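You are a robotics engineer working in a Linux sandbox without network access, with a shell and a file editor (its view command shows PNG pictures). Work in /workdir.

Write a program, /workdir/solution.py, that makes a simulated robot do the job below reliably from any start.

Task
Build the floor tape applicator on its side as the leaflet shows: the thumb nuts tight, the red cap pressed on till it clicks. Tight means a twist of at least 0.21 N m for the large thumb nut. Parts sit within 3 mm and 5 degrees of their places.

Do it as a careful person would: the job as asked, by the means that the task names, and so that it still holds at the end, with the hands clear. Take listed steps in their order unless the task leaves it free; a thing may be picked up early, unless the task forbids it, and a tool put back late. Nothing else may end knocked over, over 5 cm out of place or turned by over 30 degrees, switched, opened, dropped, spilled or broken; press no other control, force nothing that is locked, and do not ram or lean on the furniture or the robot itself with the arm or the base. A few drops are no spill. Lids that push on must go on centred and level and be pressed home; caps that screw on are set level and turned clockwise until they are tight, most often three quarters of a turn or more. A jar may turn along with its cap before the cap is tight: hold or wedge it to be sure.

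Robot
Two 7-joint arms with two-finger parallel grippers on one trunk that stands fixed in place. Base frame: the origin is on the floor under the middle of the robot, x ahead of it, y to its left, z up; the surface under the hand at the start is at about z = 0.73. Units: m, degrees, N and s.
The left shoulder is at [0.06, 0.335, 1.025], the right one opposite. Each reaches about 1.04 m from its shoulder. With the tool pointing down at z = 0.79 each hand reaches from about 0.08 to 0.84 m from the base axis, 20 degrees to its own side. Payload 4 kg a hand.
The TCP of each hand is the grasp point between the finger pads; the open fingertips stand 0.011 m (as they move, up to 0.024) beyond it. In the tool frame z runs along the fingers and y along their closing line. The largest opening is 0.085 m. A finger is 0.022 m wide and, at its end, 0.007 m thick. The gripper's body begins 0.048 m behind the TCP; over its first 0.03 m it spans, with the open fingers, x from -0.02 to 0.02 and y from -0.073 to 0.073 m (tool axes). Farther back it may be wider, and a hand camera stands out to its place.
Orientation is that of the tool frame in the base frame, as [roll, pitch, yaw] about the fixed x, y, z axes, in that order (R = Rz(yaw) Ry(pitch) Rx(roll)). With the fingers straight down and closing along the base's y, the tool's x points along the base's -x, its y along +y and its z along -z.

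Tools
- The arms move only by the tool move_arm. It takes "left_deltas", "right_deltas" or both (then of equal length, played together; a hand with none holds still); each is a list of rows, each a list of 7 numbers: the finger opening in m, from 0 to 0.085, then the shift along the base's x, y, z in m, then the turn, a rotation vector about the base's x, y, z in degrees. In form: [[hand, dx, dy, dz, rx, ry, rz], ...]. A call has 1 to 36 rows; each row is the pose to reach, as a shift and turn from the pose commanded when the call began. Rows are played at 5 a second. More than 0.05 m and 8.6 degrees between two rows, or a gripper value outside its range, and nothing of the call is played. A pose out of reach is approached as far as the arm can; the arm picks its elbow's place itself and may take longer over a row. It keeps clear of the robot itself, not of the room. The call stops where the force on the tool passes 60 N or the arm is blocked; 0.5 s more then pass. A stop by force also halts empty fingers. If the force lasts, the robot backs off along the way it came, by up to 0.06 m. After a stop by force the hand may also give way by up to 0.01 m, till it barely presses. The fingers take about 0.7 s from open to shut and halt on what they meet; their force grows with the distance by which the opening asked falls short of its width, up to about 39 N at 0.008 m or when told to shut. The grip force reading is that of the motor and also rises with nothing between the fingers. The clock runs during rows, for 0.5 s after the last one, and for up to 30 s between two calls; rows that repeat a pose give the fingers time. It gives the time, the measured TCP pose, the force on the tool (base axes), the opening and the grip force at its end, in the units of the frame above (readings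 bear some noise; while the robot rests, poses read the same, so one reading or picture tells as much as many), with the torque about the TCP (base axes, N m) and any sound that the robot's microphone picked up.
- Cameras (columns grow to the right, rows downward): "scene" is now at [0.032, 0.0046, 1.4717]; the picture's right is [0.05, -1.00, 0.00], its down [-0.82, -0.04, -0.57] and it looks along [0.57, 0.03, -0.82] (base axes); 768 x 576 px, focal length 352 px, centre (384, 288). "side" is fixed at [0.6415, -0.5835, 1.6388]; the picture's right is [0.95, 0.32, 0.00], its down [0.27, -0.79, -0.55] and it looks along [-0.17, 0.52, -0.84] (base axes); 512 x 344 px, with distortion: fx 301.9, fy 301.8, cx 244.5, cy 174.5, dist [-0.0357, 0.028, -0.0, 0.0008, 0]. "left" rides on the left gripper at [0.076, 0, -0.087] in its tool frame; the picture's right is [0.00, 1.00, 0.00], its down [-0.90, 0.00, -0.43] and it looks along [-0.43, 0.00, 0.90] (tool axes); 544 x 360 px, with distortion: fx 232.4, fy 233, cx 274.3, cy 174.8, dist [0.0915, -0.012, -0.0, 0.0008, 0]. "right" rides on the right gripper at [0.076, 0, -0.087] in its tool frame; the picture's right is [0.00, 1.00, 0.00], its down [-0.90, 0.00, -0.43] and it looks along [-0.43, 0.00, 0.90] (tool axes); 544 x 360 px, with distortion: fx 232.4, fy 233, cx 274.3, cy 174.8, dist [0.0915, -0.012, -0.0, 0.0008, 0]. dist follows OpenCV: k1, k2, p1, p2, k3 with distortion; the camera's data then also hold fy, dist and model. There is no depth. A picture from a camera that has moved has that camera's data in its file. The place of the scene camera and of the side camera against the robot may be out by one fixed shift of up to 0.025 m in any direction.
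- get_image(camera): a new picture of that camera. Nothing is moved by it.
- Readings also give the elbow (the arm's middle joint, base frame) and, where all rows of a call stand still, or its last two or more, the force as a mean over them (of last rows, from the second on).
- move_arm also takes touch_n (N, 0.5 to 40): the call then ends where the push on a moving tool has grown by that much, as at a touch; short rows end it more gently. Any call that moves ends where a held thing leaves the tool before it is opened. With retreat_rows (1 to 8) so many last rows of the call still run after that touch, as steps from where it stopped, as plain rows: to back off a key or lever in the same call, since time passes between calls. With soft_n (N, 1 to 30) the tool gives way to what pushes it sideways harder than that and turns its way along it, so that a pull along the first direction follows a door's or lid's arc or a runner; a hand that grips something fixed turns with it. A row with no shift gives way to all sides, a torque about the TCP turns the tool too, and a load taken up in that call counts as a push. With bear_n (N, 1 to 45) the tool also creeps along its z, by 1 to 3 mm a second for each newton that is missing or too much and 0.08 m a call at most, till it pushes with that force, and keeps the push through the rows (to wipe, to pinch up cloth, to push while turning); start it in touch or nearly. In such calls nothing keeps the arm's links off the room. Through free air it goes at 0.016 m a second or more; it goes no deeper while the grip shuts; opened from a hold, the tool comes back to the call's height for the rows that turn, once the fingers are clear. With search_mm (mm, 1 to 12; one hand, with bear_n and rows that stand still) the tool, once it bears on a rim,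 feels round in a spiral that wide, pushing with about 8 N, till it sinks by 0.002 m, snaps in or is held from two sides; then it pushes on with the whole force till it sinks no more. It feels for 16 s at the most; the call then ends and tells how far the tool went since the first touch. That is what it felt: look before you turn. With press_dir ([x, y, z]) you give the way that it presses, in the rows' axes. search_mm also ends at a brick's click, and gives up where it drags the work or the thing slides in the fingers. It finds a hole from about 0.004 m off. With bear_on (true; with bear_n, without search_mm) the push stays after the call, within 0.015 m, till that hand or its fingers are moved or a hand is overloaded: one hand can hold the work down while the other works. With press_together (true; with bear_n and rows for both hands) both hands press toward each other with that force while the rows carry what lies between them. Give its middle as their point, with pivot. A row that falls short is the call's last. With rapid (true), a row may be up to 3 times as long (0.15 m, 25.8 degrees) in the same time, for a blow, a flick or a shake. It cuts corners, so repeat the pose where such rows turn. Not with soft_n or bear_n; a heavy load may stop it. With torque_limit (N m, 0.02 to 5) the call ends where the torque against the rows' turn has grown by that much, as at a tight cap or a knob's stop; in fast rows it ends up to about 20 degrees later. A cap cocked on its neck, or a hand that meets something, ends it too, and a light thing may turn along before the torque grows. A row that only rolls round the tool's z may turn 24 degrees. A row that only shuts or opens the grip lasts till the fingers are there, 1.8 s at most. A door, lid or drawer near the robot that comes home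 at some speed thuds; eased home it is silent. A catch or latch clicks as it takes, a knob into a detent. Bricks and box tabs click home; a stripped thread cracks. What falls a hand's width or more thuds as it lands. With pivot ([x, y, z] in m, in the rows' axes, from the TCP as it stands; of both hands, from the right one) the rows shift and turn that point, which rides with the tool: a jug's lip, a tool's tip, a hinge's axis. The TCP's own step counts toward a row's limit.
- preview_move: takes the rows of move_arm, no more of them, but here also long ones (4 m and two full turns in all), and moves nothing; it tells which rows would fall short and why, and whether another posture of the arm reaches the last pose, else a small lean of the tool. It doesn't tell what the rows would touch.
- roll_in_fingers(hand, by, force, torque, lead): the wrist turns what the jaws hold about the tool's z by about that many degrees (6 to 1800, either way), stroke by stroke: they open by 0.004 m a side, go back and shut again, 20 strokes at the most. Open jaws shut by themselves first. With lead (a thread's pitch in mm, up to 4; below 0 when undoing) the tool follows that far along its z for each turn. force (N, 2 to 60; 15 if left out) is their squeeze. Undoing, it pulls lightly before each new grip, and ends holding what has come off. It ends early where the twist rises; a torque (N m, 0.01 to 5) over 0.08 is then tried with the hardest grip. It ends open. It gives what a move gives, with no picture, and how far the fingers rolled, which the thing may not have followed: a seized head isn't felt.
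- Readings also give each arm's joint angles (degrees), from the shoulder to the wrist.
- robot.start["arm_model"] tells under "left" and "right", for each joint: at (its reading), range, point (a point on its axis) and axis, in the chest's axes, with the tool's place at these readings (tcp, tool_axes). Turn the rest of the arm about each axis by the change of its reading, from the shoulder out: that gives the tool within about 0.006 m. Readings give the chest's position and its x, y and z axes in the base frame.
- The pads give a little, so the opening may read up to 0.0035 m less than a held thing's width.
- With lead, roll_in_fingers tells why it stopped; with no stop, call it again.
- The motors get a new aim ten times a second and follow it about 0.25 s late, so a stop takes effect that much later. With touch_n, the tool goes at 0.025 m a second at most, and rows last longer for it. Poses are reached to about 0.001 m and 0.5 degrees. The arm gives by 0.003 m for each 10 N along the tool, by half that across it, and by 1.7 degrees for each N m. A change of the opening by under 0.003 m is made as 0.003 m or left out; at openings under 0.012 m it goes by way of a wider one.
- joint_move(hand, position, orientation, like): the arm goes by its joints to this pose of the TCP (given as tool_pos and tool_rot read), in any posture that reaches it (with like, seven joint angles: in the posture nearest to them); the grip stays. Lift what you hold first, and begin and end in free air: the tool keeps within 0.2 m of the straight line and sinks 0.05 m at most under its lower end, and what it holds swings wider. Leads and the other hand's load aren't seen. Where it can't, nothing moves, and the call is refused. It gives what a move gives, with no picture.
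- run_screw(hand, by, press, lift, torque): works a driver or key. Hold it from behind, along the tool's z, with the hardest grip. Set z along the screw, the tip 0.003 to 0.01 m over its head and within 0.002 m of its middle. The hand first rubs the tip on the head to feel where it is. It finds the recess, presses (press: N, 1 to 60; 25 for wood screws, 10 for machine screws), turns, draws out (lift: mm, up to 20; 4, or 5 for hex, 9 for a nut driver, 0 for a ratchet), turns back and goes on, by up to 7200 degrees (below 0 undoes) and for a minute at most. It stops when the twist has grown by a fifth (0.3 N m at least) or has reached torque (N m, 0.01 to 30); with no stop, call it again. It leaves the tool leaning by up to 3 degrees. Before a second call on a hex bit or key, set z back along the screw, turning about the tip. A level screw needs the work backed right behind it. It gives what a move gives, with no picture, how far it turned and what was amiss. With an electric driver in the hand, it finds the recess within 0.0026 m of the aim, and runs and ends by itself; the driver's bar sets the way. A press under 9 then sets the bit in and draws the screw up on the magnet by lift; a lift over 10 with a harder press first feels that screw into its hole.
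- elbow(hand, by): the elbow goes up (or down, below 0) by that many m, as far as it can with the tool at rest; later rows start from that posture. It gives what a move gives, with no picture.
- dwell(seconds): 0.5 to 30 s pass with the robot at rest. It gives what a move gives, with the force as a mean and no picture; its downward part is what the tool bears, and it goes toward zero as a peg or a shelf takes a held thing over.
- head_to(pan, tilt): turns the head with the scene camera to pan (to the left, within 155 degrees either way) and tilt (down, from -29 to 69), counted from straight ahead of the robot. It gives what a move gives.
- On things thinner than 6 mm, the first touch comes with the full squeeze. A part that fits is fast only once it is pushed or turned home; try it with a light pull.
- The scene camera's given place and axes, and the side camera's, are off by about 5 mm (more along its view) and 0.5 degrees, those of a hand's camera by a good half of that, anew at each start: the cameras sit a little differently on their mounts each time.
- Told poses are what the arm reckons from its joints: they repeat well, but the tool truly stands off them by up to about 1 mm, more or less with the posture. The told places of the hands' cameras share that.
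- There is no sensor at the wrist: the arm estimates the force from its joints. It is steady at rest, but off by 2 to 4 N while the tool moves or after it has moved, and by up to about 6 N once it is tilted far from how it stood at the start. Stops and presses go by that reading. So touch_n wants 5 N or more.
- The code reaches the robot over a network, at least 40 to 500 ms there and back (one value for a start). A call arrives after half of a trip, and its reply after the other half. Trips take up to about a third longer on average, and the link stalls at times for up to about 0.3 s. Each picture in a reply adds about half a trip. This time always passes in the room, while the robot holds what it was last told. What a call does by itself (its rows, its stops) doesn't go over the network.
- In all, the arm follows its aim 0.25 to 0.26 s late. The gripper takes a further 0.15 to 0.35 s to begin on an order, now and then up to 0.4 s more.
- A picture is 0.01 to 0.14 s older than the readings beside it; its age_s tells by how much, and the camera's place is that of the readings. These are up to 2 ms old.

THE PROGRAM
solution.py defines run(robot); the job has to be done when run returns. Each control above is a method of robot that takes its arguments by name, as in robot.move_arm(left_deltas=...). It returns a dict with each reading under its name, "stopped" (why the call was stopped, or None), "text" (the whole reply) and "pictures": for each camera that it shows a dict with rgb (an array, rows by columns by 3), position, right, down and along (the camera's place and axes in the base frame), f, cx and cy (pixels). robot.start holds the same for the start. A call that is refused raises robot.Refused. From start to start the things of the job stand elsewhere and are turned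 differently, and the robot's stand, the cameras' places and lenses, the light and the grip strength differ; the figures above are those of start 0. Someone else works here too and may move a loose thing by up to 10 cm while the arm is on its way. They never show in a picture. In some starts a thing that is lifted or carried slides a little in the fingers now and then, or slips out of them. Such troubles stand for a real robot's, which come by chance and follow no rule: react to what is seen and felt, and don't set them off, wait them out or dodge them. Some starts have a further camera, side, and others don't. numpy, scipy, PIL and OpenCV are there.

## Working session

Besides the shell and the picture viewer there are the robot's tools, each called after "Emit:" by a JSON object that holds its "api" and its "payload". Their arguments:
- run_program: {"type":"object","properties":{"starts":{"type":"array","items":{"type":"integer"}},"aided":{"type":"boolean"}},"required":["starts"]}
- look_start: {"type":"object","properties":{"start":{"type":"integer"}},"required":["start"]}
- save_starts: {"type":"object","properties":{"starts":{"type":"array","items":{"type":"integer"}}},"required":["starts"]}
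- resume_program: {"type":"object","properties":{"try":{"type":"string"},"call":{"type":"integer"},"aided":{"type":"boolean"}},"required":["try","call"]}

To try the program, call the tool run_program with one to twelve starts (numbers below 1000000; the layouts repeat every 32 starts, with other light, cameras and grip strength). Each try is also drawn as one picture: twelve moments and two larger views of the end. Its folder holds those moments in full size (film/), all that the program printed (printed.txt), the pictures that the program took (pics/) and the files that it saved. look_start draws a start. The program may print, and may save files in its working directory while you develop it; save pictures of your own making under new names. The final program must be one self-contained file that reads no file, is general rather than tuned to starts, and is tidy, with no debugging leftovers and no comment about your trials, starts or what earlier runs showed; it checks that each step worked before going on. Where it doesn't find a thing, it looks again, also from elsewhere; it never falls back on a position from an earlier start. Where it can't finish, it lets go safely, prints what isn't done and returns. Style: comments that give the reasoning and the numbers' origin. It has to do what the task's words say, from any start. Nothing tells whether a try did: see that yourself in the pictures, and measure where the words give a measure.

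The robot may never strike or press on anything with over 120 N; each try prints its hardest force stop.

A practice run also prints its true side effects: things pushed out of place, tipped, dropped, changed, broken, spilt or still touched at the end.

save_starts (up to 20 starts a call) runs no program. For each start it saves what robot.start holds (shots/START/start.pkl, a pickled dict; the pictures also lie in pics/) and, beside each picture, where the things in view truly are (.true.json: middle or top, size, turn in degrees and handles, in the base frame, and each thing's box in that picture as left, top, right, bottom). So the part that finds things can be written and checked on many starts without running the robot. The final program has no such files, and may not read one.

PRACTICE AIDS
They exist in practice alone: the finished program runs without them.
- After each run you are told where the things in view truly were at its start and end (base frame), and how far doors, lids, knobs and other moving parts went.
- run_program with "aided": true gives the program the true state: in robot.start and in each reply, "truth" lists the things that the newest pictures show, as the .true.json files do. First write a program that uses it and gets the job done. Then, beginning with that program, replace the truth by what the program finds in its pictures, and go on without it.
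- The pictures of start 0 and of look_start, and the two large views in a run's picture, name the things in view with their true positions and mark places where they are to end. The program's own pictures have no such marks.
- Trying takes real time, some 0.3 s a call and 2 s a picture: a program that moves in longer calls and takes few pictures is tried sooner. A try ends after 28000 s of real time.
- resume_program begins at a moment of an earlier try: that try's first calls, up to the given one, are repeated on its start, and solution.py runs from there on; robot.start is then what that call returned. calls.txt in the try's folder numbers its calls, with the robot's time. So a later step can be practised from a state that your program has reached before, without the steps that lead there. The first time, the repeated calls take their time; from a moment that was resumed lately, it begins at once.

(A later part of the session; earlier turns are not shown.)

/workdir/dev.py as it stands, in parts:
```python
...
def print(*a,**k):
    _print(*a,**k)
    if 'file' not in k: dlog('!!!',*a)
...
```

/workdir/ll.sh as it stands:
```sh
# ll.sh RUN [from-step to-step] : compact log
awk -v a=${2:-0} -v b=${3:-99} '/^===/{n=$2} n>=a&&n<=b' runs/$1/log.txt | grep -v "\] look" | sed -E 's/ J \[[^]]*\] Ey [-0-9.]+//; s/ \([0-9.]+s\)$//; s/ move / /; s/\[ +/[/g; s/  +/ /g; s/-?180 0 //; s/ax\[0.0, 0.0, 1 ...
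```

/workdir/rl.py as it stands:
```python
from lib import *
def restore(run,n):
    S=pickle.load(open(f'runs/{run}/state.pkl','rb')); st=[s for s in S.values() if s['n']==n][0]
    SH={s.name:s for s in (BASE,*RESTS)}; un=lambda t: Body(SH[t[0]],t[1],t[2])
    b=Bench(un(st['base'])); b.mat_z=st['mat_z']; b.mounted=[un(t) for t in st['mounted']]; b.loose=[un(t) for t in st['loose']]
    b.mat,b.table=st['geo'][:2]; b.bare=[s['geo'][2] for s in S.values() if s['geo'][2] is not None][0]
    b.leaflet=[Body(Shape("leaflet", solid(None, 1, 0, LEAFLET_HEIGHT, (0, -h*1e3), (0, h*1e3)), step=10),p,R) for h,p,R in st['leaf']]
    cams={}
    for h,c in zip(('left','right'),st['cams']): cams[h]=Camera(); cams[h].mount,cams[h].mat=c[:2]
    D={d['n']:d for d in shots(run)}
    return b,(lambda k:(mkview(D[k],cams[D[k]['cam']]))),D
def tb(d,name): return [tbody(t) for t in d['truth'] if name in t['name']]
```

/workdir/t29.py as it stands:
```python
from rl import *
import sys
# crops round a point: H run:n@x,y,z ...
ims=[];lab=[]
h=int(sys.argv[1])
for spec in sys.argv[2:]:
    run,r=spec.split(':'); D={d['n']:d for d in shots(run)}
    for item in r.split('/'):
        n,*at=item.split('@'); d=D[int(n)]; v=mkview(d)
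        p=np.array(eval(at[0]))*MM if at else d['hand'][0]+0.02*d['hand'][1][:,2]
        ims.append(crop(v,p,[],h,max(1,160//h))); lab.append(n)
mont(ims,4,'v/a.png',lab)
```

View /workdir/v/a.png

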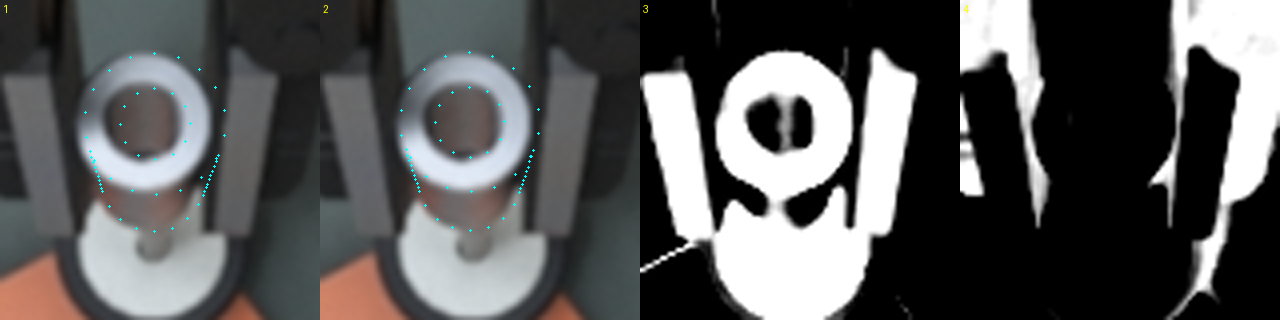

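```bash
cd /workdir && for r in runs/02[0-5]_*; do [ -f $r/log.txt ] && grep -E "^===|measure_held|take held|left the tool" $r/log.txt | awk -v r=$r '/^===/{s=$2" "$3} /take held/{t=$0} /left the tool/&&/^\[/{print r,s,"LEFT",$2} /measure_held/{ if (match($0,/slid\[[^]]*\]/)){x=substr($0,RSTART+5,RLENGTH-6); n=split(x,a," "); m=0; for(i=1;i<=n;i++) if(a[i]^2>m) m=a[i]^2; if(m>=9) print r,s,$0}}' | sed -E 's/ +/ /g; s/# measure_held//' | cut -c6-150; done | awk '!seen[$1 $2 $4]++' | head -50
```

```text
021_start4 1 guide LEFT t168.4
021_start4 12 washer LEFT t788.8
022_start1 1 guide LEFT t165.1
022_start13 LEFT t189.2
023_start0 4 spacer  slid[-3. -0. 0.] q1.09 [-1.5 -0.5 45.4] ax[0.017, -0.001, -1.0] err [ 0.4 -1.3 0.3] T0 y-55.0 (0.2s)
023_start1 9 side  slid[-1. 1. 3.] q1.44 [-45.6 99.1 19.9] ax[0.056, 0.025, -0.998] err [ 0.6 -1. -0.2] T3 y-90.0 (0.3s)
023_start2 3 tape  slid[-1. 0. 3.] q1.69 [ -1.8 -45.6 68.5] ax[0.006, -0.017, -1.0] err [ 0. -0.6 -0.8] T0 y160.0 (0.2s)
023_start2 8 pressure  slid[-0. -0. 10.] q1.48 [-0.4 0. 72.9] ax[0.007, 0.009, -1.0] err [ 0.8 -0.2 -0.5] T1 y-64.0 (0.2s)
023_start2 8 pressure  slid[ 0. -1. 10.] q1.62 [-0.6 -0. 73. ] ax[0.009, 0.011, -1.0] err [ 0.9 -0.6 -0.9] T0 y-64.0 (0.2s)
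023_start4 4 spacer  slid[-3. 1. -0.] q1.39 [-1.6 0.5 45.5] ax[0.03, -0.003, -1.0] err [ 0.9 -2. -0. ] T0 y-6.0 (0.2s)
023_start4 9 side  slid[-1. -0. -3.] q1.55 [-44.6 99.1 19.2] ax[0.005, -0.005, -1.0] err [ 0.4 -1.2 -2.5] T0 y-89.0 (0.3s)
023_start5 7 handle  slid[ 1. -1. -4.] q1.30 [24.6 0.2 71.6] ax[0.014, -0.011, -1.0] err [ 0.2 1. -1.5] T1 y45.0 (0.3s)
025_start0 9 side  slid[-1. 0. 4.] q1.37 [-47.1 98.9 18.9] ax[0.08, 0.011, -0.997] err [-0.1 -0.5 -0.3] T4 y-90.0 (0.3s)
025_start0 9 side  slid[-0. 1. 4.] q1.51 [-46.5 99.4 17.8] ax[0.08, -0.0, -0.997] err [ 0.6 0.5 -0.1] T1 y-89.0 (0.3s)
025_start0 10 washer  slid[ 0. 0. -3.] q0.96 [-1.3 0.3 21.3] ax[-0.001, 0.0, -1.0] err [-1.5 0.9 -3. ] T27 y177.0 (0.1s)
025_start0 13 red LEFT t675.5
025_start13 LEFT t171.2
025_start14 2 wheel LEFT t188.4
025_start6 4 spacer LEFT t266.7
025_start9 3 tape  slid[ 3. 1. -0.] q1.66 [ 0.7 -46.2 65.3] ax[0.004, -0.004, -1.0] err [ 0.2 -2.2 -0.8] T1 y147.0 (0.2s)
025_start9 4 spacer  slid[-3. 0. -0.] q1.16 [ 0.1 -0.5 45.4] ax[-0.006, 0.002, -1.0] err [ 1.2 -2.3 -0.1] T1 y58.0 (0.2s)
025_start9 6 wheel  slid[-0. 2. -3.] q1.37 [ 0.2 -0.3 23.1] ax[0.006, 0.001, -1.0] err [ 1.9 0.2 -2.7] T1 y-74.0 (0.3s)
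025_start9 6 wheel  slid[ 0. 1. -3.] q1.38 [ 0.3 -1. 23.1] ax[0.008, 0.0, -1.0] err [ 1.5 0.5 -3.2] T1 y-74.0 (0.2s)
025_start9 7 handle  slid[-0. 0. -5.] q1.49 [25. -1.7 72.9] ax[0.005, -0.002, -1.0] err [ 1.2 -1.6 -4.5] T1 y45.0 (0.3s)
025_start9 7 handle  slid[ 0. 1. -4.] q1.66 [24.3 -1.1 73. ] ax[0.018, -0.007, -1.0] err [ 1.3 -1.4 -2.5] T1 y45.0 (0.3s)
025_start9 9 side  slid[-2. 1. -3.] q1.57 [-45.2 98.8 19.8] ax[-0.006, -0.004, -1.0] err [ 1.7 -1.6 -2.6] T1 y-90.0 (0.3s)
```

```bash
cd /workdir && ./ll.sh 025_start6 4 4 | cut -c1-170 | head -48; echo; ./ll.sh 025_start14 2 2 | cut -c1-170 | head -64
```

```text
=== 4 spacer A call 131 t239.8
 # choose spacer [771.9 203.9 739.3] ax[1.0, 0.02, -0.0] right pitch -48 cost 5.01 direct True err [-0.1 0.9 1.3] T90 y-88.0
[132] t242.0 r [627.8 -58.5 902. ] [75] F [1.9 -0.1 -1.3] Tz -0.15 g 27.2 0.1 
[133] t244.7 r [690.2 69.9 901.7] [159 7 124] F [1.3 -0.2 -0.4] Tz 0.01 g 48.4 0.1 
[134] t247.5 r [752.8 197.7 902. ] [161 40 168] F [1.7 0.5 -1.5] Tz 0.0 g 48.4 0.0 
 # choose spacer [771.5 203.4 739.3] ax[1.0, 0.03, -0.0] right pitch -48 cost 5.00 direct True err [-0.5 0.4 1.3] T90 y-88.0
[136] t250.7 r [752.6 197.6 789.4] [160 41 168] F [2.6 -0.4 -0.2] Tz 0.26 g 30.4 0.0 
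[138] t252.0 r [752. 197.4 782.1] [160 41 168] F [2.4 0.4 -0.6] Tz -0.01 g 30.4 0.0 
[139] t253.9 r [752.4 197.4 760.5] [160 41 168] F [2.5 -1.4 0.9] Tz 0.35 g 30.4 0.0 {'touch_n': 8} 
[140] t255.5 r [752.4 197.5 761.3] [160 41 168] F [0.7 0.5 1.6] Tz -0.01 g 16.8 30.1 
[141] t257.0 r [752.2 196.9 773.1] [160 40 168] F [1.3 1.3 -1.5] Tz -0.13 g 16.8 29.8 
 # take held [-15.4 0. 43.6] ax[0.743, 0.0, -0.669]
[142] t259.1 r [752.4 197. 916. ] [160 40 168] F [1.4 0.8 -4. ] Tz -0.11 g 16.8 29.7 
[143] t262.8 r [604.5 123.4 917. ] [137 -9 80] F [1.5 -0.1 -1.7] Tz 0.04 g 16.8 29.5 
[144] t266.7 r [506.6 74.6 916.6] [159 -42 19] F [2.3 0.7 -0.8] Tz -0.05 g 0.0 22.3 stopped in row 10 (right hand): the held thing left the tool; the comm ['heard: thud']
!!! spacer on A: the right arm was stopped: stopped in row 10 (right hand): the held thing left the tool; the commanded pose is now the measured one
[145] t268.2 r [506.6 74.7 916.7] [159 -42 19] F [1.2 -0.1 -2. ] Tz 0.01 g 10.0 0.0 
[146] t270.6 r [402.3 -152.3 958.4] [159 -11 53] F [1.3 0.4 -1.1] Tz 0.05 g 85.2 0.1 
[147] t273.3 r [299.8 -379.7 1000.3] [90] F [2.4 1.8 -0.9] Tz -0.05 g 85.2 0.1 
[148] t275.2 r elbo [299.8 -379.4 1000. ] [90] F [1.2 -0.4 -1.5] Tz -0.06 g 85.2 0.0 {'by': 0.3} 
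[149] t278.1 l [528.3 70. 949.5] [-80] F [-2.1 -0.2 -0.5] Tz 0.03 g 84.8 0.1 
[151] t281.4 l [527.9 70. 950.7] [0] F [-1.6 -1.5 0.5] Tz 0.04 g 84.8 0.1 
[153] t284.7 l [528.4 69.7 950.4] [80] F [-1. -0.7 0.9] Tz 0.01 g 84.8 0.1 
 # add_found ('spacer', 'spacer [556.6 28.5 749.3] ax[0.21, -0.98, -0.0]')
!!! spacer on A: there is no room to grip the spacer
[155] t288.5 l [548. -24.5 959.7] [90] F [-1.2 -0.1 -0.4] Tz 0.07 g 84.8 0.1 
[157] t290.8 l [638.2 155.9 950.2] [90] F [-2.1 -1.3 0.9] Tz 0.11 g 84.8 0.0 
[159] t293.0 l [638.3 315.6 950.7] [90] F [-1.2 -1.4 -0.6] Tz 0.08 g 84.8 0.1 
[161] t296.5 l [588.3 315.9 950.3] [0] F [-1.1 -0.8 0.1] Tz 0.02 g 84.8 0.1 
[163] t300.0 l [527.9 315.1 950.1] [-90] F [-0.3 0.2 0.5] Tz 0.08 g 84.8 0.0 
[165] t302.1 l [528.6 155.2 950.3] [-90] F [-1.2 0. 0.3] Tz -0.11 g 84.8 0.0 
 # add_found ('spacer', np.False_)
[167] t307.3 l [300.4 379.9 999.8] [-90] F [0. -1.2 0.9] Tz 0.06 g 84.8 0.1 
[168] t310.5 r [424.2 -201.4 980. ] [0] F [2.1 -0.2 0.2] Tz -0.03 g 85.2 0.1 
[169] t313.6 r [548.4 -24.6 960. ] [-90] F [-0.3 -0.1 -0.7] Tz -0.02 g 85.2 0.1 
[171] t315.9 r [638. -204.3 950.8] [-90] F [1.5 2.7 0.6] Tz 0.04 g 85.2 0.0 
[173] t318.0 r [637.8 -364.7 950.2] [-90] F [1.8 1.5 -0.8] Tz -0.01 g 85.2 0.2 
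[175] t321.5 r [588.2 -363.9 950.1] [0] F [1.3 0.1 0.1] Tz -0.05 g 85.2 0.0 
[177] t325.0 r [528.1 -364.5 950.9] [90] F [2.4 0.3 0.2] Tz 0.05 g 85.2 0.0 
[179] t327.1 r [528. -203.5 950.2] [90] F [2. -0.5 -1.1] Tz -0.01 g 85.2 0.0 
 # add_found ('spacer', 'spacer [782.1 -553.9 739.3] ax[1.0, -0.01, -0.0]')
 # choose spacer [782.1 -553.9 739.3] ax[1.0, -0.01, -0.0] right pitch -48 cost 4.82 direct True err [225.1 -582.9 -16.7] T69 y-34.0
[181] t334.3 r [608.5 -323.6 933. ] [-180 -15 -3] F [0.5 -0.7 -0.1] Tz 0.03 g 48.0 0.0 
[182] t337.5 r [688.7 -443.2 916.2] [-152 2 -95] F [1.3 0.4 -1.4] Tz -0.1 g 48.0 0.1 
[183] t340.8 r [762.8 -554. 901. ] [-180 42 180] F [1.4 1.7 -1.4] Tz -0.12 g 48.0 0.1 
 # add_found ('spacer', False)
[185] t344.4 r [737.5 -544.3 916.9] [-152 2 -95] F [2.3 -1.3 -2.9] Tz 0.03 g 85.2 0.2 
[186] t347.9 r [710.5 -534. 934.5] [-179 -14 -5] F [1.5 -0.3 -0.8] Tz 0.07 g 85.2 0.0 

=== 2 wheel A call 89 t166.7
 # choose wheel [673. 127.2 749. ]  left pitch 0 cost 0.84 direct True err [-1. 0.2 1. ] T0 y-92.0
[90] t170.8 r [299.1 -380.3 1000.4] [90] F [-1.7 -0.3 -0.7] Tz -0.11 g 85.2 0.1 
[91] t174.7 l [673.9 127.3 900.5] [-90] F [0.2 1.1 0.8] Tz -0.05 g 85.2 0.1 
 # choose wheel [673.3 126.7 749. ]  left pitch 0 cost 0.64 direct True err [-0.7 -0.3 1. ] T0 y-92.0
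[93] t177.3 l [673.2 127.8 787.9] [-90] F [0.2 0.9 0.9] Tz -0.07 g 70.5 0.1 
[95] t178.4 l [673.8 127.5 780.1] [-90] F [-0.3 0.3 1.4] Tz -0.11 g 70.5 0.1 
[96] t180.1 l [673.2 127.5 762. ] [-90] F [-0.5 2.2 1.5] Tz 0.0 g 70.5 0.0 {'touch_n': 8} 
[97] t182.1 l [673.3 127.6 762. ] [-90] F [-0.5 1.4 1.5] Tz -0.01 g 57.9 30.1 
[98] t184.2 l [672.6 126.2 773.2] [-90] F [1.6 0.9 -0.6] Tz -0.12 g 57.9 30.4 
 # take held [0. 0. 21.5] ax[0.0, 0.0, -1.0]
[99] t186.2 l [673.2 126.1 901.5] [-90] F [-0.3 1.1 0. ] Tz -0.06 g 57.9 30.6 
[100] t188.4 l [439.7 50.8 900. ] [-75] F [-0.2 0.6 0.3] Tz -0.1 g 30.3 1.4 stopped in row 8 (left hand): the held thing left the tool; the comman ['heard: thud']
!!! wheel on A: the left arm was stopped: stopped in row 8 (left hand): the held thing left the tool; the commanded pose is now the measured one
[101] t190.0 l [439.8 50.9 899.9] [-75] F [0.2 0.5 -0.1] Tz -0.16 g 40.8 0.1 
 # track [437.8 50.3 740.9] -90.17 q0.75 
 # on_stud -0.05
[103] t191.6 l [437.8 50.3 931.6] [-60] F [1.3 0.4 0.9] Tz -0.18 g 85.2 0.1 
 # track [437.8 50.3 740.8] -90.14 q0.77 
 # on_stud -0.1
[105] t194.3 l [437.5 50.1 931.1] [4] F [-0.1 -0.3 0.8] Tz -0.16 g 85.2 0.0 
[106] t196.4 l [438. 50.1 930.8] [60] F [-0.6 0.6 1.1] Tz -0.13 g 85.2 0.0 
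 # track [437.9 50.4 740.6] -90.12 q0.71 
 # on_stud -0.07
 # look_at_seat None
!!! wheel on A: the wheel isn't on its stud
[108] t199.4 l [438.4 50.5 941.2] [-14] F [-0.2 0. 0.4] Tz -0.11 g 85.2 0.2 
[109] t201.7 l [439.7 50.9 951.1] [-80] F [0.8 0.9 -0.6] Tz -0.1 g 85.2 0.2 
[111] t204.8 l [439.3 50.5 951.4] [0] F [0.6 0.8 1.2] Tz -0.07 g 85.2 0.0 
[113] t207.8 l [439.5 51. 951.1] [80] F [0.4 1.4 0. ] Tz -0.16 g 85.2 0.1 
 # add_found ('wheel', 'wheel [473.6 62.3 759.9] ax[-0.01, -0.03, 1.0]')
 # choose wheel [710.3 286.3 744.5] ax[0.28, 0.0, 0.96] left pitch -12 cost 1.22 direct True err [-0.7 0.3 -0.5] T16 y-170.0
[115] t216.1 l [711.3 286.7 900.8] [-180 4 0] F [-0.5 0.2 2.2] Tz -0.12 g 85.2 0.0 
 # choose wheel [710.4 286. 744.5] ax[0.28, 0.0, 0.96] left pitch -12 cost 1.09 direct True err [-0.6 0. -0.5] T16 y-170.0
[117] t221.8 l [711.4 285.7 790.3] [-180 4 0] F [1.7 0.6 0.9] Tz -0.25 g 70.5 0.0 
[119] t222.8 l [711.6 285.1 782.5] [-180 4 0] F [0.7 0.6 2.3] Tz 0.09 g 70.5 0.1 
[120] t224.8 l [710.8 285.4 757.5] [-180 4 0] F [0.6 0.7 1.7] Tz -0.1 g 70.5 0.1 {'touch_n': 8} 
[121] t226.9 l [710.7 285.5 757.5] [-180 4 0] F [0.8 0.5 1.8] Tz 0.01 g 57.3 31.6 
[122] t228.2 l [711.6 285.5 770.4] [-180 4 0] F [0.4 0.4 -0.1] Tz -0.18 g 57.3 30.4 
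 # take held [-1.7 0. 21.3] ax[0.208, -0.0, -0.978]
[123] t230.2 l [710.9 284.9 902.9] [-180 4 0] F [-1.1 1.7 0.1] Tz -0.1 g 57.3 31.1 
[124] t232.9 l [435.5 50.2 903.4] [-180 -12 15] F [0.6 1.6 0.2] Tz -0.11 g 56.1 28.3 
 # measure_held slid[1. -0. -1.] q1.47 [-0.9 1.2 21.1] ax[0.22, 0.005, -0.975] err [-0. -1.6 -0.9] T1 y-150.0
 # track [437.8 49.8 740.6] -89.92 q0.66 
[126] t234.9 l [433.5 50.4 879.1] [-180 -13 15] F [0.8 1. 0.5] Tz 0.02 g 56.1 28.3 
 # measure_held slid[2. -1. -0.] q1.52 [-0.8 0.6 21.1] ax[0.217, 0.005, -0.976] err [-0.3 -1.6 -0.4] T1 y-150.0
 # track [437.7 50.6 740.5] -89.98 q0.66 
[128] t236.3 l [433.9 50.2 876.1] [180 -13 15] F [-0.9 -0.1 0.9] Tz -0.18 g 56.1 28.3 
[129] t239.0 l [434. 49.7 866.6] [180 -13 15] F [-0.1 1.2 0.3] Tz -0.04 g 56.1 28.3 {'touch_n': 7} 
[130] t242.0 l [433.8 50. 808.5] [180 -13 15] F [0.6 0.2 2.1] Tz -0.15 g 56.1 28.2 {'touch_n': 10} 
[131] t243.6 l [433.9 49.8 805.1] [180 -13 15] F [-0.9 0.3 1.3] Tz 0.0 g 56.1 28.6 {'touch_n': 6} 
[132] t244.9 l [433.8 49.8 805.2] [180 -13 15] F [-1.1 0.5 1.6] Tz 0.0 g 66.3 0.0 
[133] t246.7 l [433.9 50.2 902.7] [180 -13 15] F [0.1 -0.2 -0.1] Tz -0.16 g 66.3 0.1 
 # track [438.3 50.8 740.6] -90.06 q0.70 
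 # on_stud 1.25
[135] t250.1 l [438.2 50.7 931.6] [-60] F [0.6 0.9 1. ] Tz -0.05 g 85.2 0.0 
 # track [438. 50.4 740.6] -90.09 q0.76 
 # on_stud 1.31
[137] t252.8 l [438.2 50.4 931.5] [4] F [0.2 0.7 1.3] Tz 0.09 g 85.2 0.0 
[138] t255.0 l [438. 50.2 931.2] [60] F [-0.7 0.9 0.9] Tz -0.23 g 85.2 0.0 
 # track [438.1 50.5 740.4] -90.11 q0.73 
 # on_stud 1.32
 # look_at_seat (False, array([0.7, -0.3, 12.2]), 'err [-0.2 -0.1 -2.4] T5 y-149.0')
!!! wheel on A: the wheel isn't down on its seat
```

```bash
cd /workdir && export OMP_NUM_THREADS=1; python3 t29.py 75 025_start6:150@557,29,756/152@557,29,756/154@557,29,756 025_start14:110@474,64,760/112@474,64,760 025_start8:172@534,11,789/174@534,11,789/176@534,11,789
```

```text
(no output)
```

View /workdir/v/a.png

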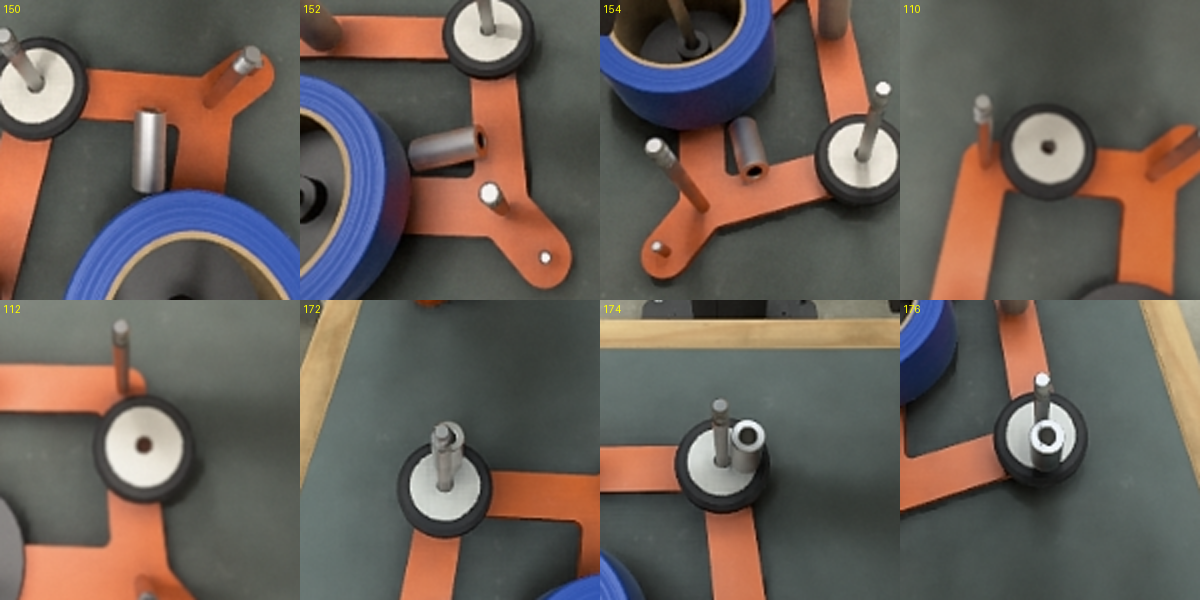

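```bash
cd /workdir && export OMP_NUM_THREADS=1; cat > t36.py <<'E'
from rl import *
for r in ['023_start%d'%i for i in (1,2,3,5)]+['025_start%d'%i for i in (0,4,6,8,9,14)]:
    b,V,D=restore(r,0)
    def box(q):
        c,A,h=q; e=abs(A[:2,:2])@h; return np.round(1e3*np.array([c[0]-e[0]-b.base.p[0],c[0]+e[0]-b.base.p[0],c[1]-e[1]-b.base.p[1],c[1]+e[1]-b.base.p[1]])).astype(int)
    print(r,np.round(b.base.p[:2]*1e3),box(b.mat),box(b.table),[np.round((x.p-b.base.p)[:2]*1e3) for x in b.leaflet])
    print('   ',' '.join(f"{x.shape.name.split()[0][:4]}({(x.middle-b.base.p)[0]*1e3:.0f},{(x.middle-b.base.p)[1]*1e3:.0f})" for x in b.loose))
E
python3 t36.py
```

```text
023_start1 [438.   0.] [ -94  254 -521  371] [-142  425 -608  579] [array([339., -45.])]
    side(8,245) tape(-9,-490) spoo(140,-455) pres(14,-315) hand(135,263) spoo(140,-330) whee(247,322) whee(215,230) guid(-55,-141) red(250,-430) wash(230,-205) wash(230,-150) wash(230,-95) thum(170,-75) thum(234,-307) thum(256,-381) spac(192,-31)
023_start2 [389.  -0.] [ -96  254 -521  371] [-134  420 -611  577] [array([311., -90.])]
    side(7,246) tape(-38,-514) spoo(139,-456) pres(-11,-253) hand(134,264) spoo(140,-331) whee(214,320) whee(214,230) guid(-21,-333) red(-68,-346) wash(230,-95) wash(230,-150) wash(230,-205) thum(230,-338) thum(170,-160) thum(255,-462) spac(210,-28)
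023_start3 [488.   1.] [ -96  256 -521  369] [-132  418 -611  573] [array([ 311., -137.])]
    side(9,243) tape(-8,-501) spoo(141,-455) pres(17,-308) hand(136,262) spoo(141,-330) whee(276,320) whee(266,204) guid(-46,-157) red(231,-465) wash(232,-206) wash(231,-96) wash(231,-151) thum(231,-401) thum(230,-338) thum(242,36) spac(246,147)
023_start5 [487.  50.] [ -94  256 -519  371] [-134  418 -601  575] [array([ 325., -107.])]
    side(9,244) tape(-39,-479) pres(-29,-246) hand(136,263) spoo(140,-329) whee(216,320) whee(287,234) guid(35,-225) red(225,-445) wash(230,-205) wash(231,-150) wash(231,-95) thum(230,-338) thum(-95,-339) thum(291,-385) spac(219,143)
025_start0 [438. 100.] [ -96  256 -521  369] [-132  418 -603  575] [array([ 289., -120.])]
    side(8,245) tape(-13,-463) spoo(187,-485) pres(3,-280) hand(134,263) spoo(140,-331) whee(284,331) whee(243,213) guid(-56,-335) red(272,-473) wash(230,-206) wash(230,-96) wash(230,-151) thum(230,-402) thum(167,-61) thum(218,-316) spac(247,146)
025_start4 [438.  50.] [ -97  258 -522  372] [-132  418 -611  577] [array([295., -64.])]
    side(9,245) tape(-48,-416) spoo(140,-455) pres(35,-285) hand(136,263) spoo(129,-334) whee(207,46) whee(231,239) guid(-51,-230) red(230,-465) wash(231,-96) wash(231,-205) wash(231,-151) thum(230,-401) thum(215,-337) thum(246,-253) spac(247,152)
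025_start6 [488.  50.] [ -96  256 -521  371] [-132  418 -613  575] [array([290., -87.])]
    side(8,245) tape(-15,-358) spoo(140,-455) pres(44,-236) hand(135,263) spoo(140,-330) whee(251,220) whee(215,320) guid(-54,-185) red(221,-408) wash(231,-205) wash(231,-150) wash(231,-95) thum(230,-338) thum(238,-251) thum(267,-399) spac(283,154)
025_start8 [539.   0.] [ -96  256 -521  371] [-134  418 -607  575] [array([ 324., -102.])]
    side(8,244) tape(-36,-441) spoo(140,-455) pres(3,-252) hand(135,263) spoo(140,-331) whee(215,320) whee(254,221) guid(-18,-320) red(230,-465) wash(231,-95) wash(231,-150) wash(230,-205) thum(198,-51) thum(230,-401) thum(229,-318) spac(203,13)
025_start9 [388.  48.] [ -99  260 -521  376] [-135  419 -618  578] [array([326.,  18.])]
    side(9,246) tape(-36,-518) spoo(139,-454) pres(46,-245) hand(135,265) spoo(139,-329) whee(215,322) whee(255,227) guid(-25,-342) red(295,-466) wash(230,-203) wash(231,-149) wash(231,-94) thum(183,-174) thum(215,-478) thum(230,-337) spac(255,114)
025_start14 [437.  50.] [ -96  257 -521  372] [-157  444 -609  582] [array([ 309., -166.])]
    side(8,245) tape(-56,-463) spoo(126,-442) pres(47,-240) hand(116,349) spoo(140,-329) whee(236,78) whee(274,237) guid(-58,-195) red(231,-464) wash(231,-94) wash(231,-149) wash(231,-204) thum(230,-424) thum(176,-211) thum(231,-337) spac(230,-10)
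```

View /workdir/start0/pics/000_scene.png

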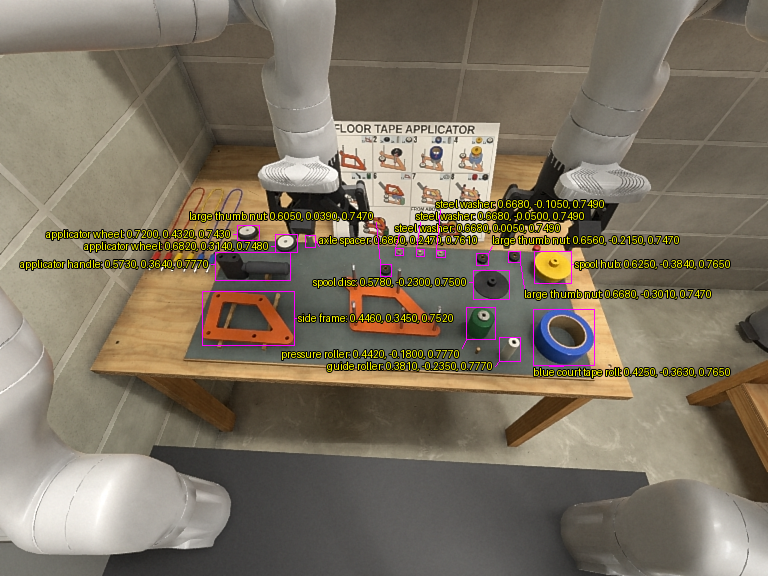

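```bash
cd /workdir && for r in 021_start4 022_start1; do grep -B5 -A12 "^\[.*left the tool" runs/$r/log.txt | grep -v "\] look" | sed -E 's/ J \[[^]]*\] Ey [-0-9.]+//; s/ \([0-9.]+s\)$//; s/ move / /; s/\[ +/[/g; s/  +/ /g; s/-?180 0 //' | cut -c1-150; echo; done
```

```text
[74] t160.7 r [385. -179.7 842.2] [90] F [0.3 -0.1 2.2] Tz 0.01 g 33.6 0.1 
[75] t163.2 r [385.1 -179.7 812.3] [90] F [0.8 -1.7 2.4] Tz 0.03 g 33.6 0.1 {'touch_n': 8} 
[76] t165.0 r [385.2 -179.7 812.7] [90] F [0.9 -1.6 2.7] Tz 0.01 g 21.3 42.4 
[77] t166.7 r [385.8 -179.9 824.6] [90] F [-0.9 -1.5 -2.3] Tz -0.06 g 21.3 42.3 
 # take held [0. 0. 73.3] ax[0.0, 0.0, -1.0]
[78] t168.4 r [385.3 -180.1 912.7] [90] F [0. -0.9 -1.1] Tz -0.11 g 0.0 33.7 stopped in row 5 (right hand): the held thing left the tool; the comma 
!!! guide roller on G: the right arm was stopped: stopped in row 5 (right hand): the held thing left the tool; the commanded pose is now the measured 
[79] t170.1 r [385.4 -180. 912.8] [90] F [0.8 -0.9 -0.6] Tz -0.03 g 9.9 0.2 
[80] t171.7 r [385.8 -180.3 959.8] [80] F [-0.6 -1. 0. ] Tz -0.16 g 85.2 0.0 
[82] t175.6 r [385.6 -180.1 959.8] [0] F [-1.5 -2.3 -0.8] Tz 0.0 g 85.2 0.1 
[84] t179.3 r [385.6 -179.8 960. ] [-80] F [-0.2 -0.3 -0.6] Tz 0.1 g 85.2 0.0 
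 # add_found ('guide roller', 'guide roller [386.3 -179.7 776.7] ax[0.0, 0.0, 1.0]')
 # choose guide roller [386.3 -179.7 776.7] ax[0.0, 0.0, 1.0] right pitch 0 cost 0.24 direct True err [-0.7 0.3 -0.3] T0 y113.0
[86] t182.9 r [386.7 -180.3 898.9] [-90] F [1. -0.4 0.1] Tz 0.07 g 52.5 0.0 
--
 # choose washer [612.5 -170.6 740.7] ax[0.0, 0.0, 1.0] right pitch 0 cost 0.69 direct True err [-0.5 0.4 -0.3] T180 y175.0
[410] t784.4 r [612. -171. 777.1] [-30] F [0.6 -2.4 2. ] Tz 0.06 g 33.9 0.1 
[412] t786.1 r [611.8 -171.4 770.1] [-30] F [-1.6 -2.4 1.9] Tz -0.02 g 33.9 0.1 
[413] t787.4 r [612.3 -171.6 764. ] [-30] F [-1.5 -3.5 2.8] Tz 0.03 g 33.9 0.1 {'touch_n': 8} 
[414] t788.8 r [612.1 -171.4 764.2] [-30] F [-0.4 -1.5 3.2] Tz 0.16 g 0.0 32.0 stopped in row 2 (right hand): the held thing left the tool; the comma 
!!! washer on H: the right arm was stopped: stopped in row 2 (right hand): the held thing left the tool; the commanded pose is now the measured one
[415] t790.4 r [612.2 -171.4 764.5] [-30] F [-0.8 -1.2 3.1] Tz 0.14 g 9.9 0.1 
[416] t792.7 r [611.7 -171.3 899.9] [-30] F [-0.9 0.8 -1.1] Tz -0.01 g 9.9 0.0 
 # choose washer [612.5 -170.6 740.7] ax[0.0, 0.0, 1.0] right pitch 0 cost 0.69 direct True err [-0.5 0.4 -0.3] T180 y175.0
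[417] t794.6 r [612.4 -170.8 899.1] [-30] F [-0.7 0.5 -0.7] Tz -0.15 g 51.9 0.0 
 # add_found ('washer', 'washer [628.4 -147. 740.7] ax[0.0, 0.0, 1.0]')
 # choose washer [628.4 -147. 740.7] ax[0.0, 0.0, 1.0] right pitch 0 cost 0.70 direct True err [-0.6 0. -0.3] T180 y165.0
[419] t796.7 r [628.2 -146.9 898.9] [-30] F [-1.7 -2.1 0.5] Tz -0.04 g 51.9 0.0 
 # choose washer [628.4 -147.3 740.7] ax[0.0, 0.0, 1.0] right pitch 0 cost 0.70 direct True err [-0.6 -0.3 -0.3] T180 y165.0
[421] t800.0 r [627.7 -146.8 777.2] [-30] F [0.7 -2.4 1.3] Tz -0.12 g 33.9 0.0 

[75] t157.7 r [381.9 -140.9 814. ] [90] F [1.1 0.1 0.8] Tz -0.04 g 33.6 0.0 {'touch_n': 8} 
[76] t159.5 r [381.8 -141. 814.1] [90] F [1. -0.1 1. ] Tz -0.04 g 21.6 35.2 
[77] t161.1 r [382.2 -140.8 826.2] [90] F [2.9 1.5 0.2] Tz -0.03 g 21.6 36.2 
 # take held [0. 0. 73.3] ax[0.0, 0.0, -1.0]
[78] t163.3 r [382. -140.5 949.9] [90] F [1.5 -0.3 -0.9] Tz -0.21 g 21.6 35.4 
[79] t165.1 r [414.6 -118.9 949.3] [63] F [1.3 0.4 0.1] Tz -0.03 g 0.0 28.7 stopped in row 5 (right hand): the held thing left the tool; the comma ['h
!!! guide roller on G: the right arm was stopped: stopped in row 5 (right hand): the held thing left the tool; the commanded pose is now the measured 
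[80] t167.1 r [414.8 -118.7 949.6] [63] F [1.1 0.8 0.7] Tz -0.04 g 10.1 0.0 
 # track [438.1 0.5 741.1] -89.61 q0.79 
 # on_stud 0.14
[82] t169.4 r [436.6 -104.6 931.3] [60] F [1.4 -1. 0.3] Tz -0.03 g 85.1 0.0 
 # track [437.8 0.5 741. ] -89.55 q0.80 
 # on_stud 0.16
[84] t172.6 r [436.5 -104.8 931.5] [-4] F [0.4 1.9 0.7] Tz -0.13 g 85.1 0.1 
[85] t175.0 r [436.4 -105. 931. ] [-60] F [1. 0.3 -0.2] Tz 0.05 g 85.1 0.1 
```

```bash
cd /workdir && export OMP_NUM_THREADS=1; nproc; ./ll.sh 025_start9 13 13 | cut -c1-150 | head -14; grep -n "red cap" runs/025_start9/log.txt | head -3;  grep "\] look" runs/025_start9/log.txt | awk '{print $1}' | tr -d '[]' | awk '$1>335&&$1<360' | xargs
```

```text
1
=== 13 red cap S call 330 t521.3
 # choose red cap [682.3 -418.2 736.7]  right pitch 0 cost 0.41 direct True 
[331] t525.3 r [682.3 -418.4 899.3] [-60] F [-0.6 -0.3 2.5] Tz 0.1 g 49.9 0.0 
 # choose red cap [681.5 -418.6 736.7]  right pitch 0 cost 0.41 direct True 
[333] t527.6 r [681.4 -418.7 779.1] [-60] F [-1.2 0.1 0.7] Tz 0.06 g 32.0 0.0 
[335] t528.5 r [680.7 -417.3 771.9] [-60] F [-1. -1.7 2.1] Tz 0.02 g 32.0 0.0 
[336] t529.9 r [680.3 -417.5 756. ] [-60] F [0.4 0.2 1.9] Tz 0.13 g 32.0 0.1 {'touch_n': 8} 
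[337] t531.5 r [680.3 -417.5 756. ] [-60] F [0.3 0.3 1.9] Tz 0.13 g 19.8 29.5 
[338] t532.8 r [681. -417.1 768.4] [-60] F [-0.8 -0.8 -1.1] Tz 0.06 g 19.8 29.9 
 # take held [0. 0. 26.4] ax[0.0, 0.0, -1.0]
[339] t534.9 r [681. -417.4 901.8] [-60] F [-0.1 -0.2 -0.4] Tz -0.02 g 19.8 30.2 
[340] t537.9 r [581.8 -232.5 901.2] [30] F [-1.4 -0.2 0.3] Tz 0.14 g 19.8 29.4 
[341] t540.8 r [483.3 -46.6 901.1] [120] F [0.6 -1.3 0.3] Tz 0.1 g 19.8 29.7 
 # measure_held slid[] q1.56 [-0.1 -0.1 26.3] ax[0.001, 0.0, -1.0] 
60:   # add_found ('red cap', 'red cap [ 682.3 -418.2  736.7] ax[0.0, 0.0, 1.0]') (2.6s)
495:=== 13 red cap S call 330 t521.3
496:   # choose red cap [ 682.3 -418.2  736.7] ax[0.0, 0.0, 1.0] right pitch 0 cost 0.41 direct True  (0.2s)
342 344 353
```

```bash
cd /workdir && export OMP_NUM_THREADS=1; python3 t29.py 26 025_start9:332@681.5,-418.6,738/334@681.5,-418.6,738/342/344 025_start0:330@710,-372,738/332@710,-372,738/348@550,-207,748/350@550,-207,748
```

```text
(no output)
```

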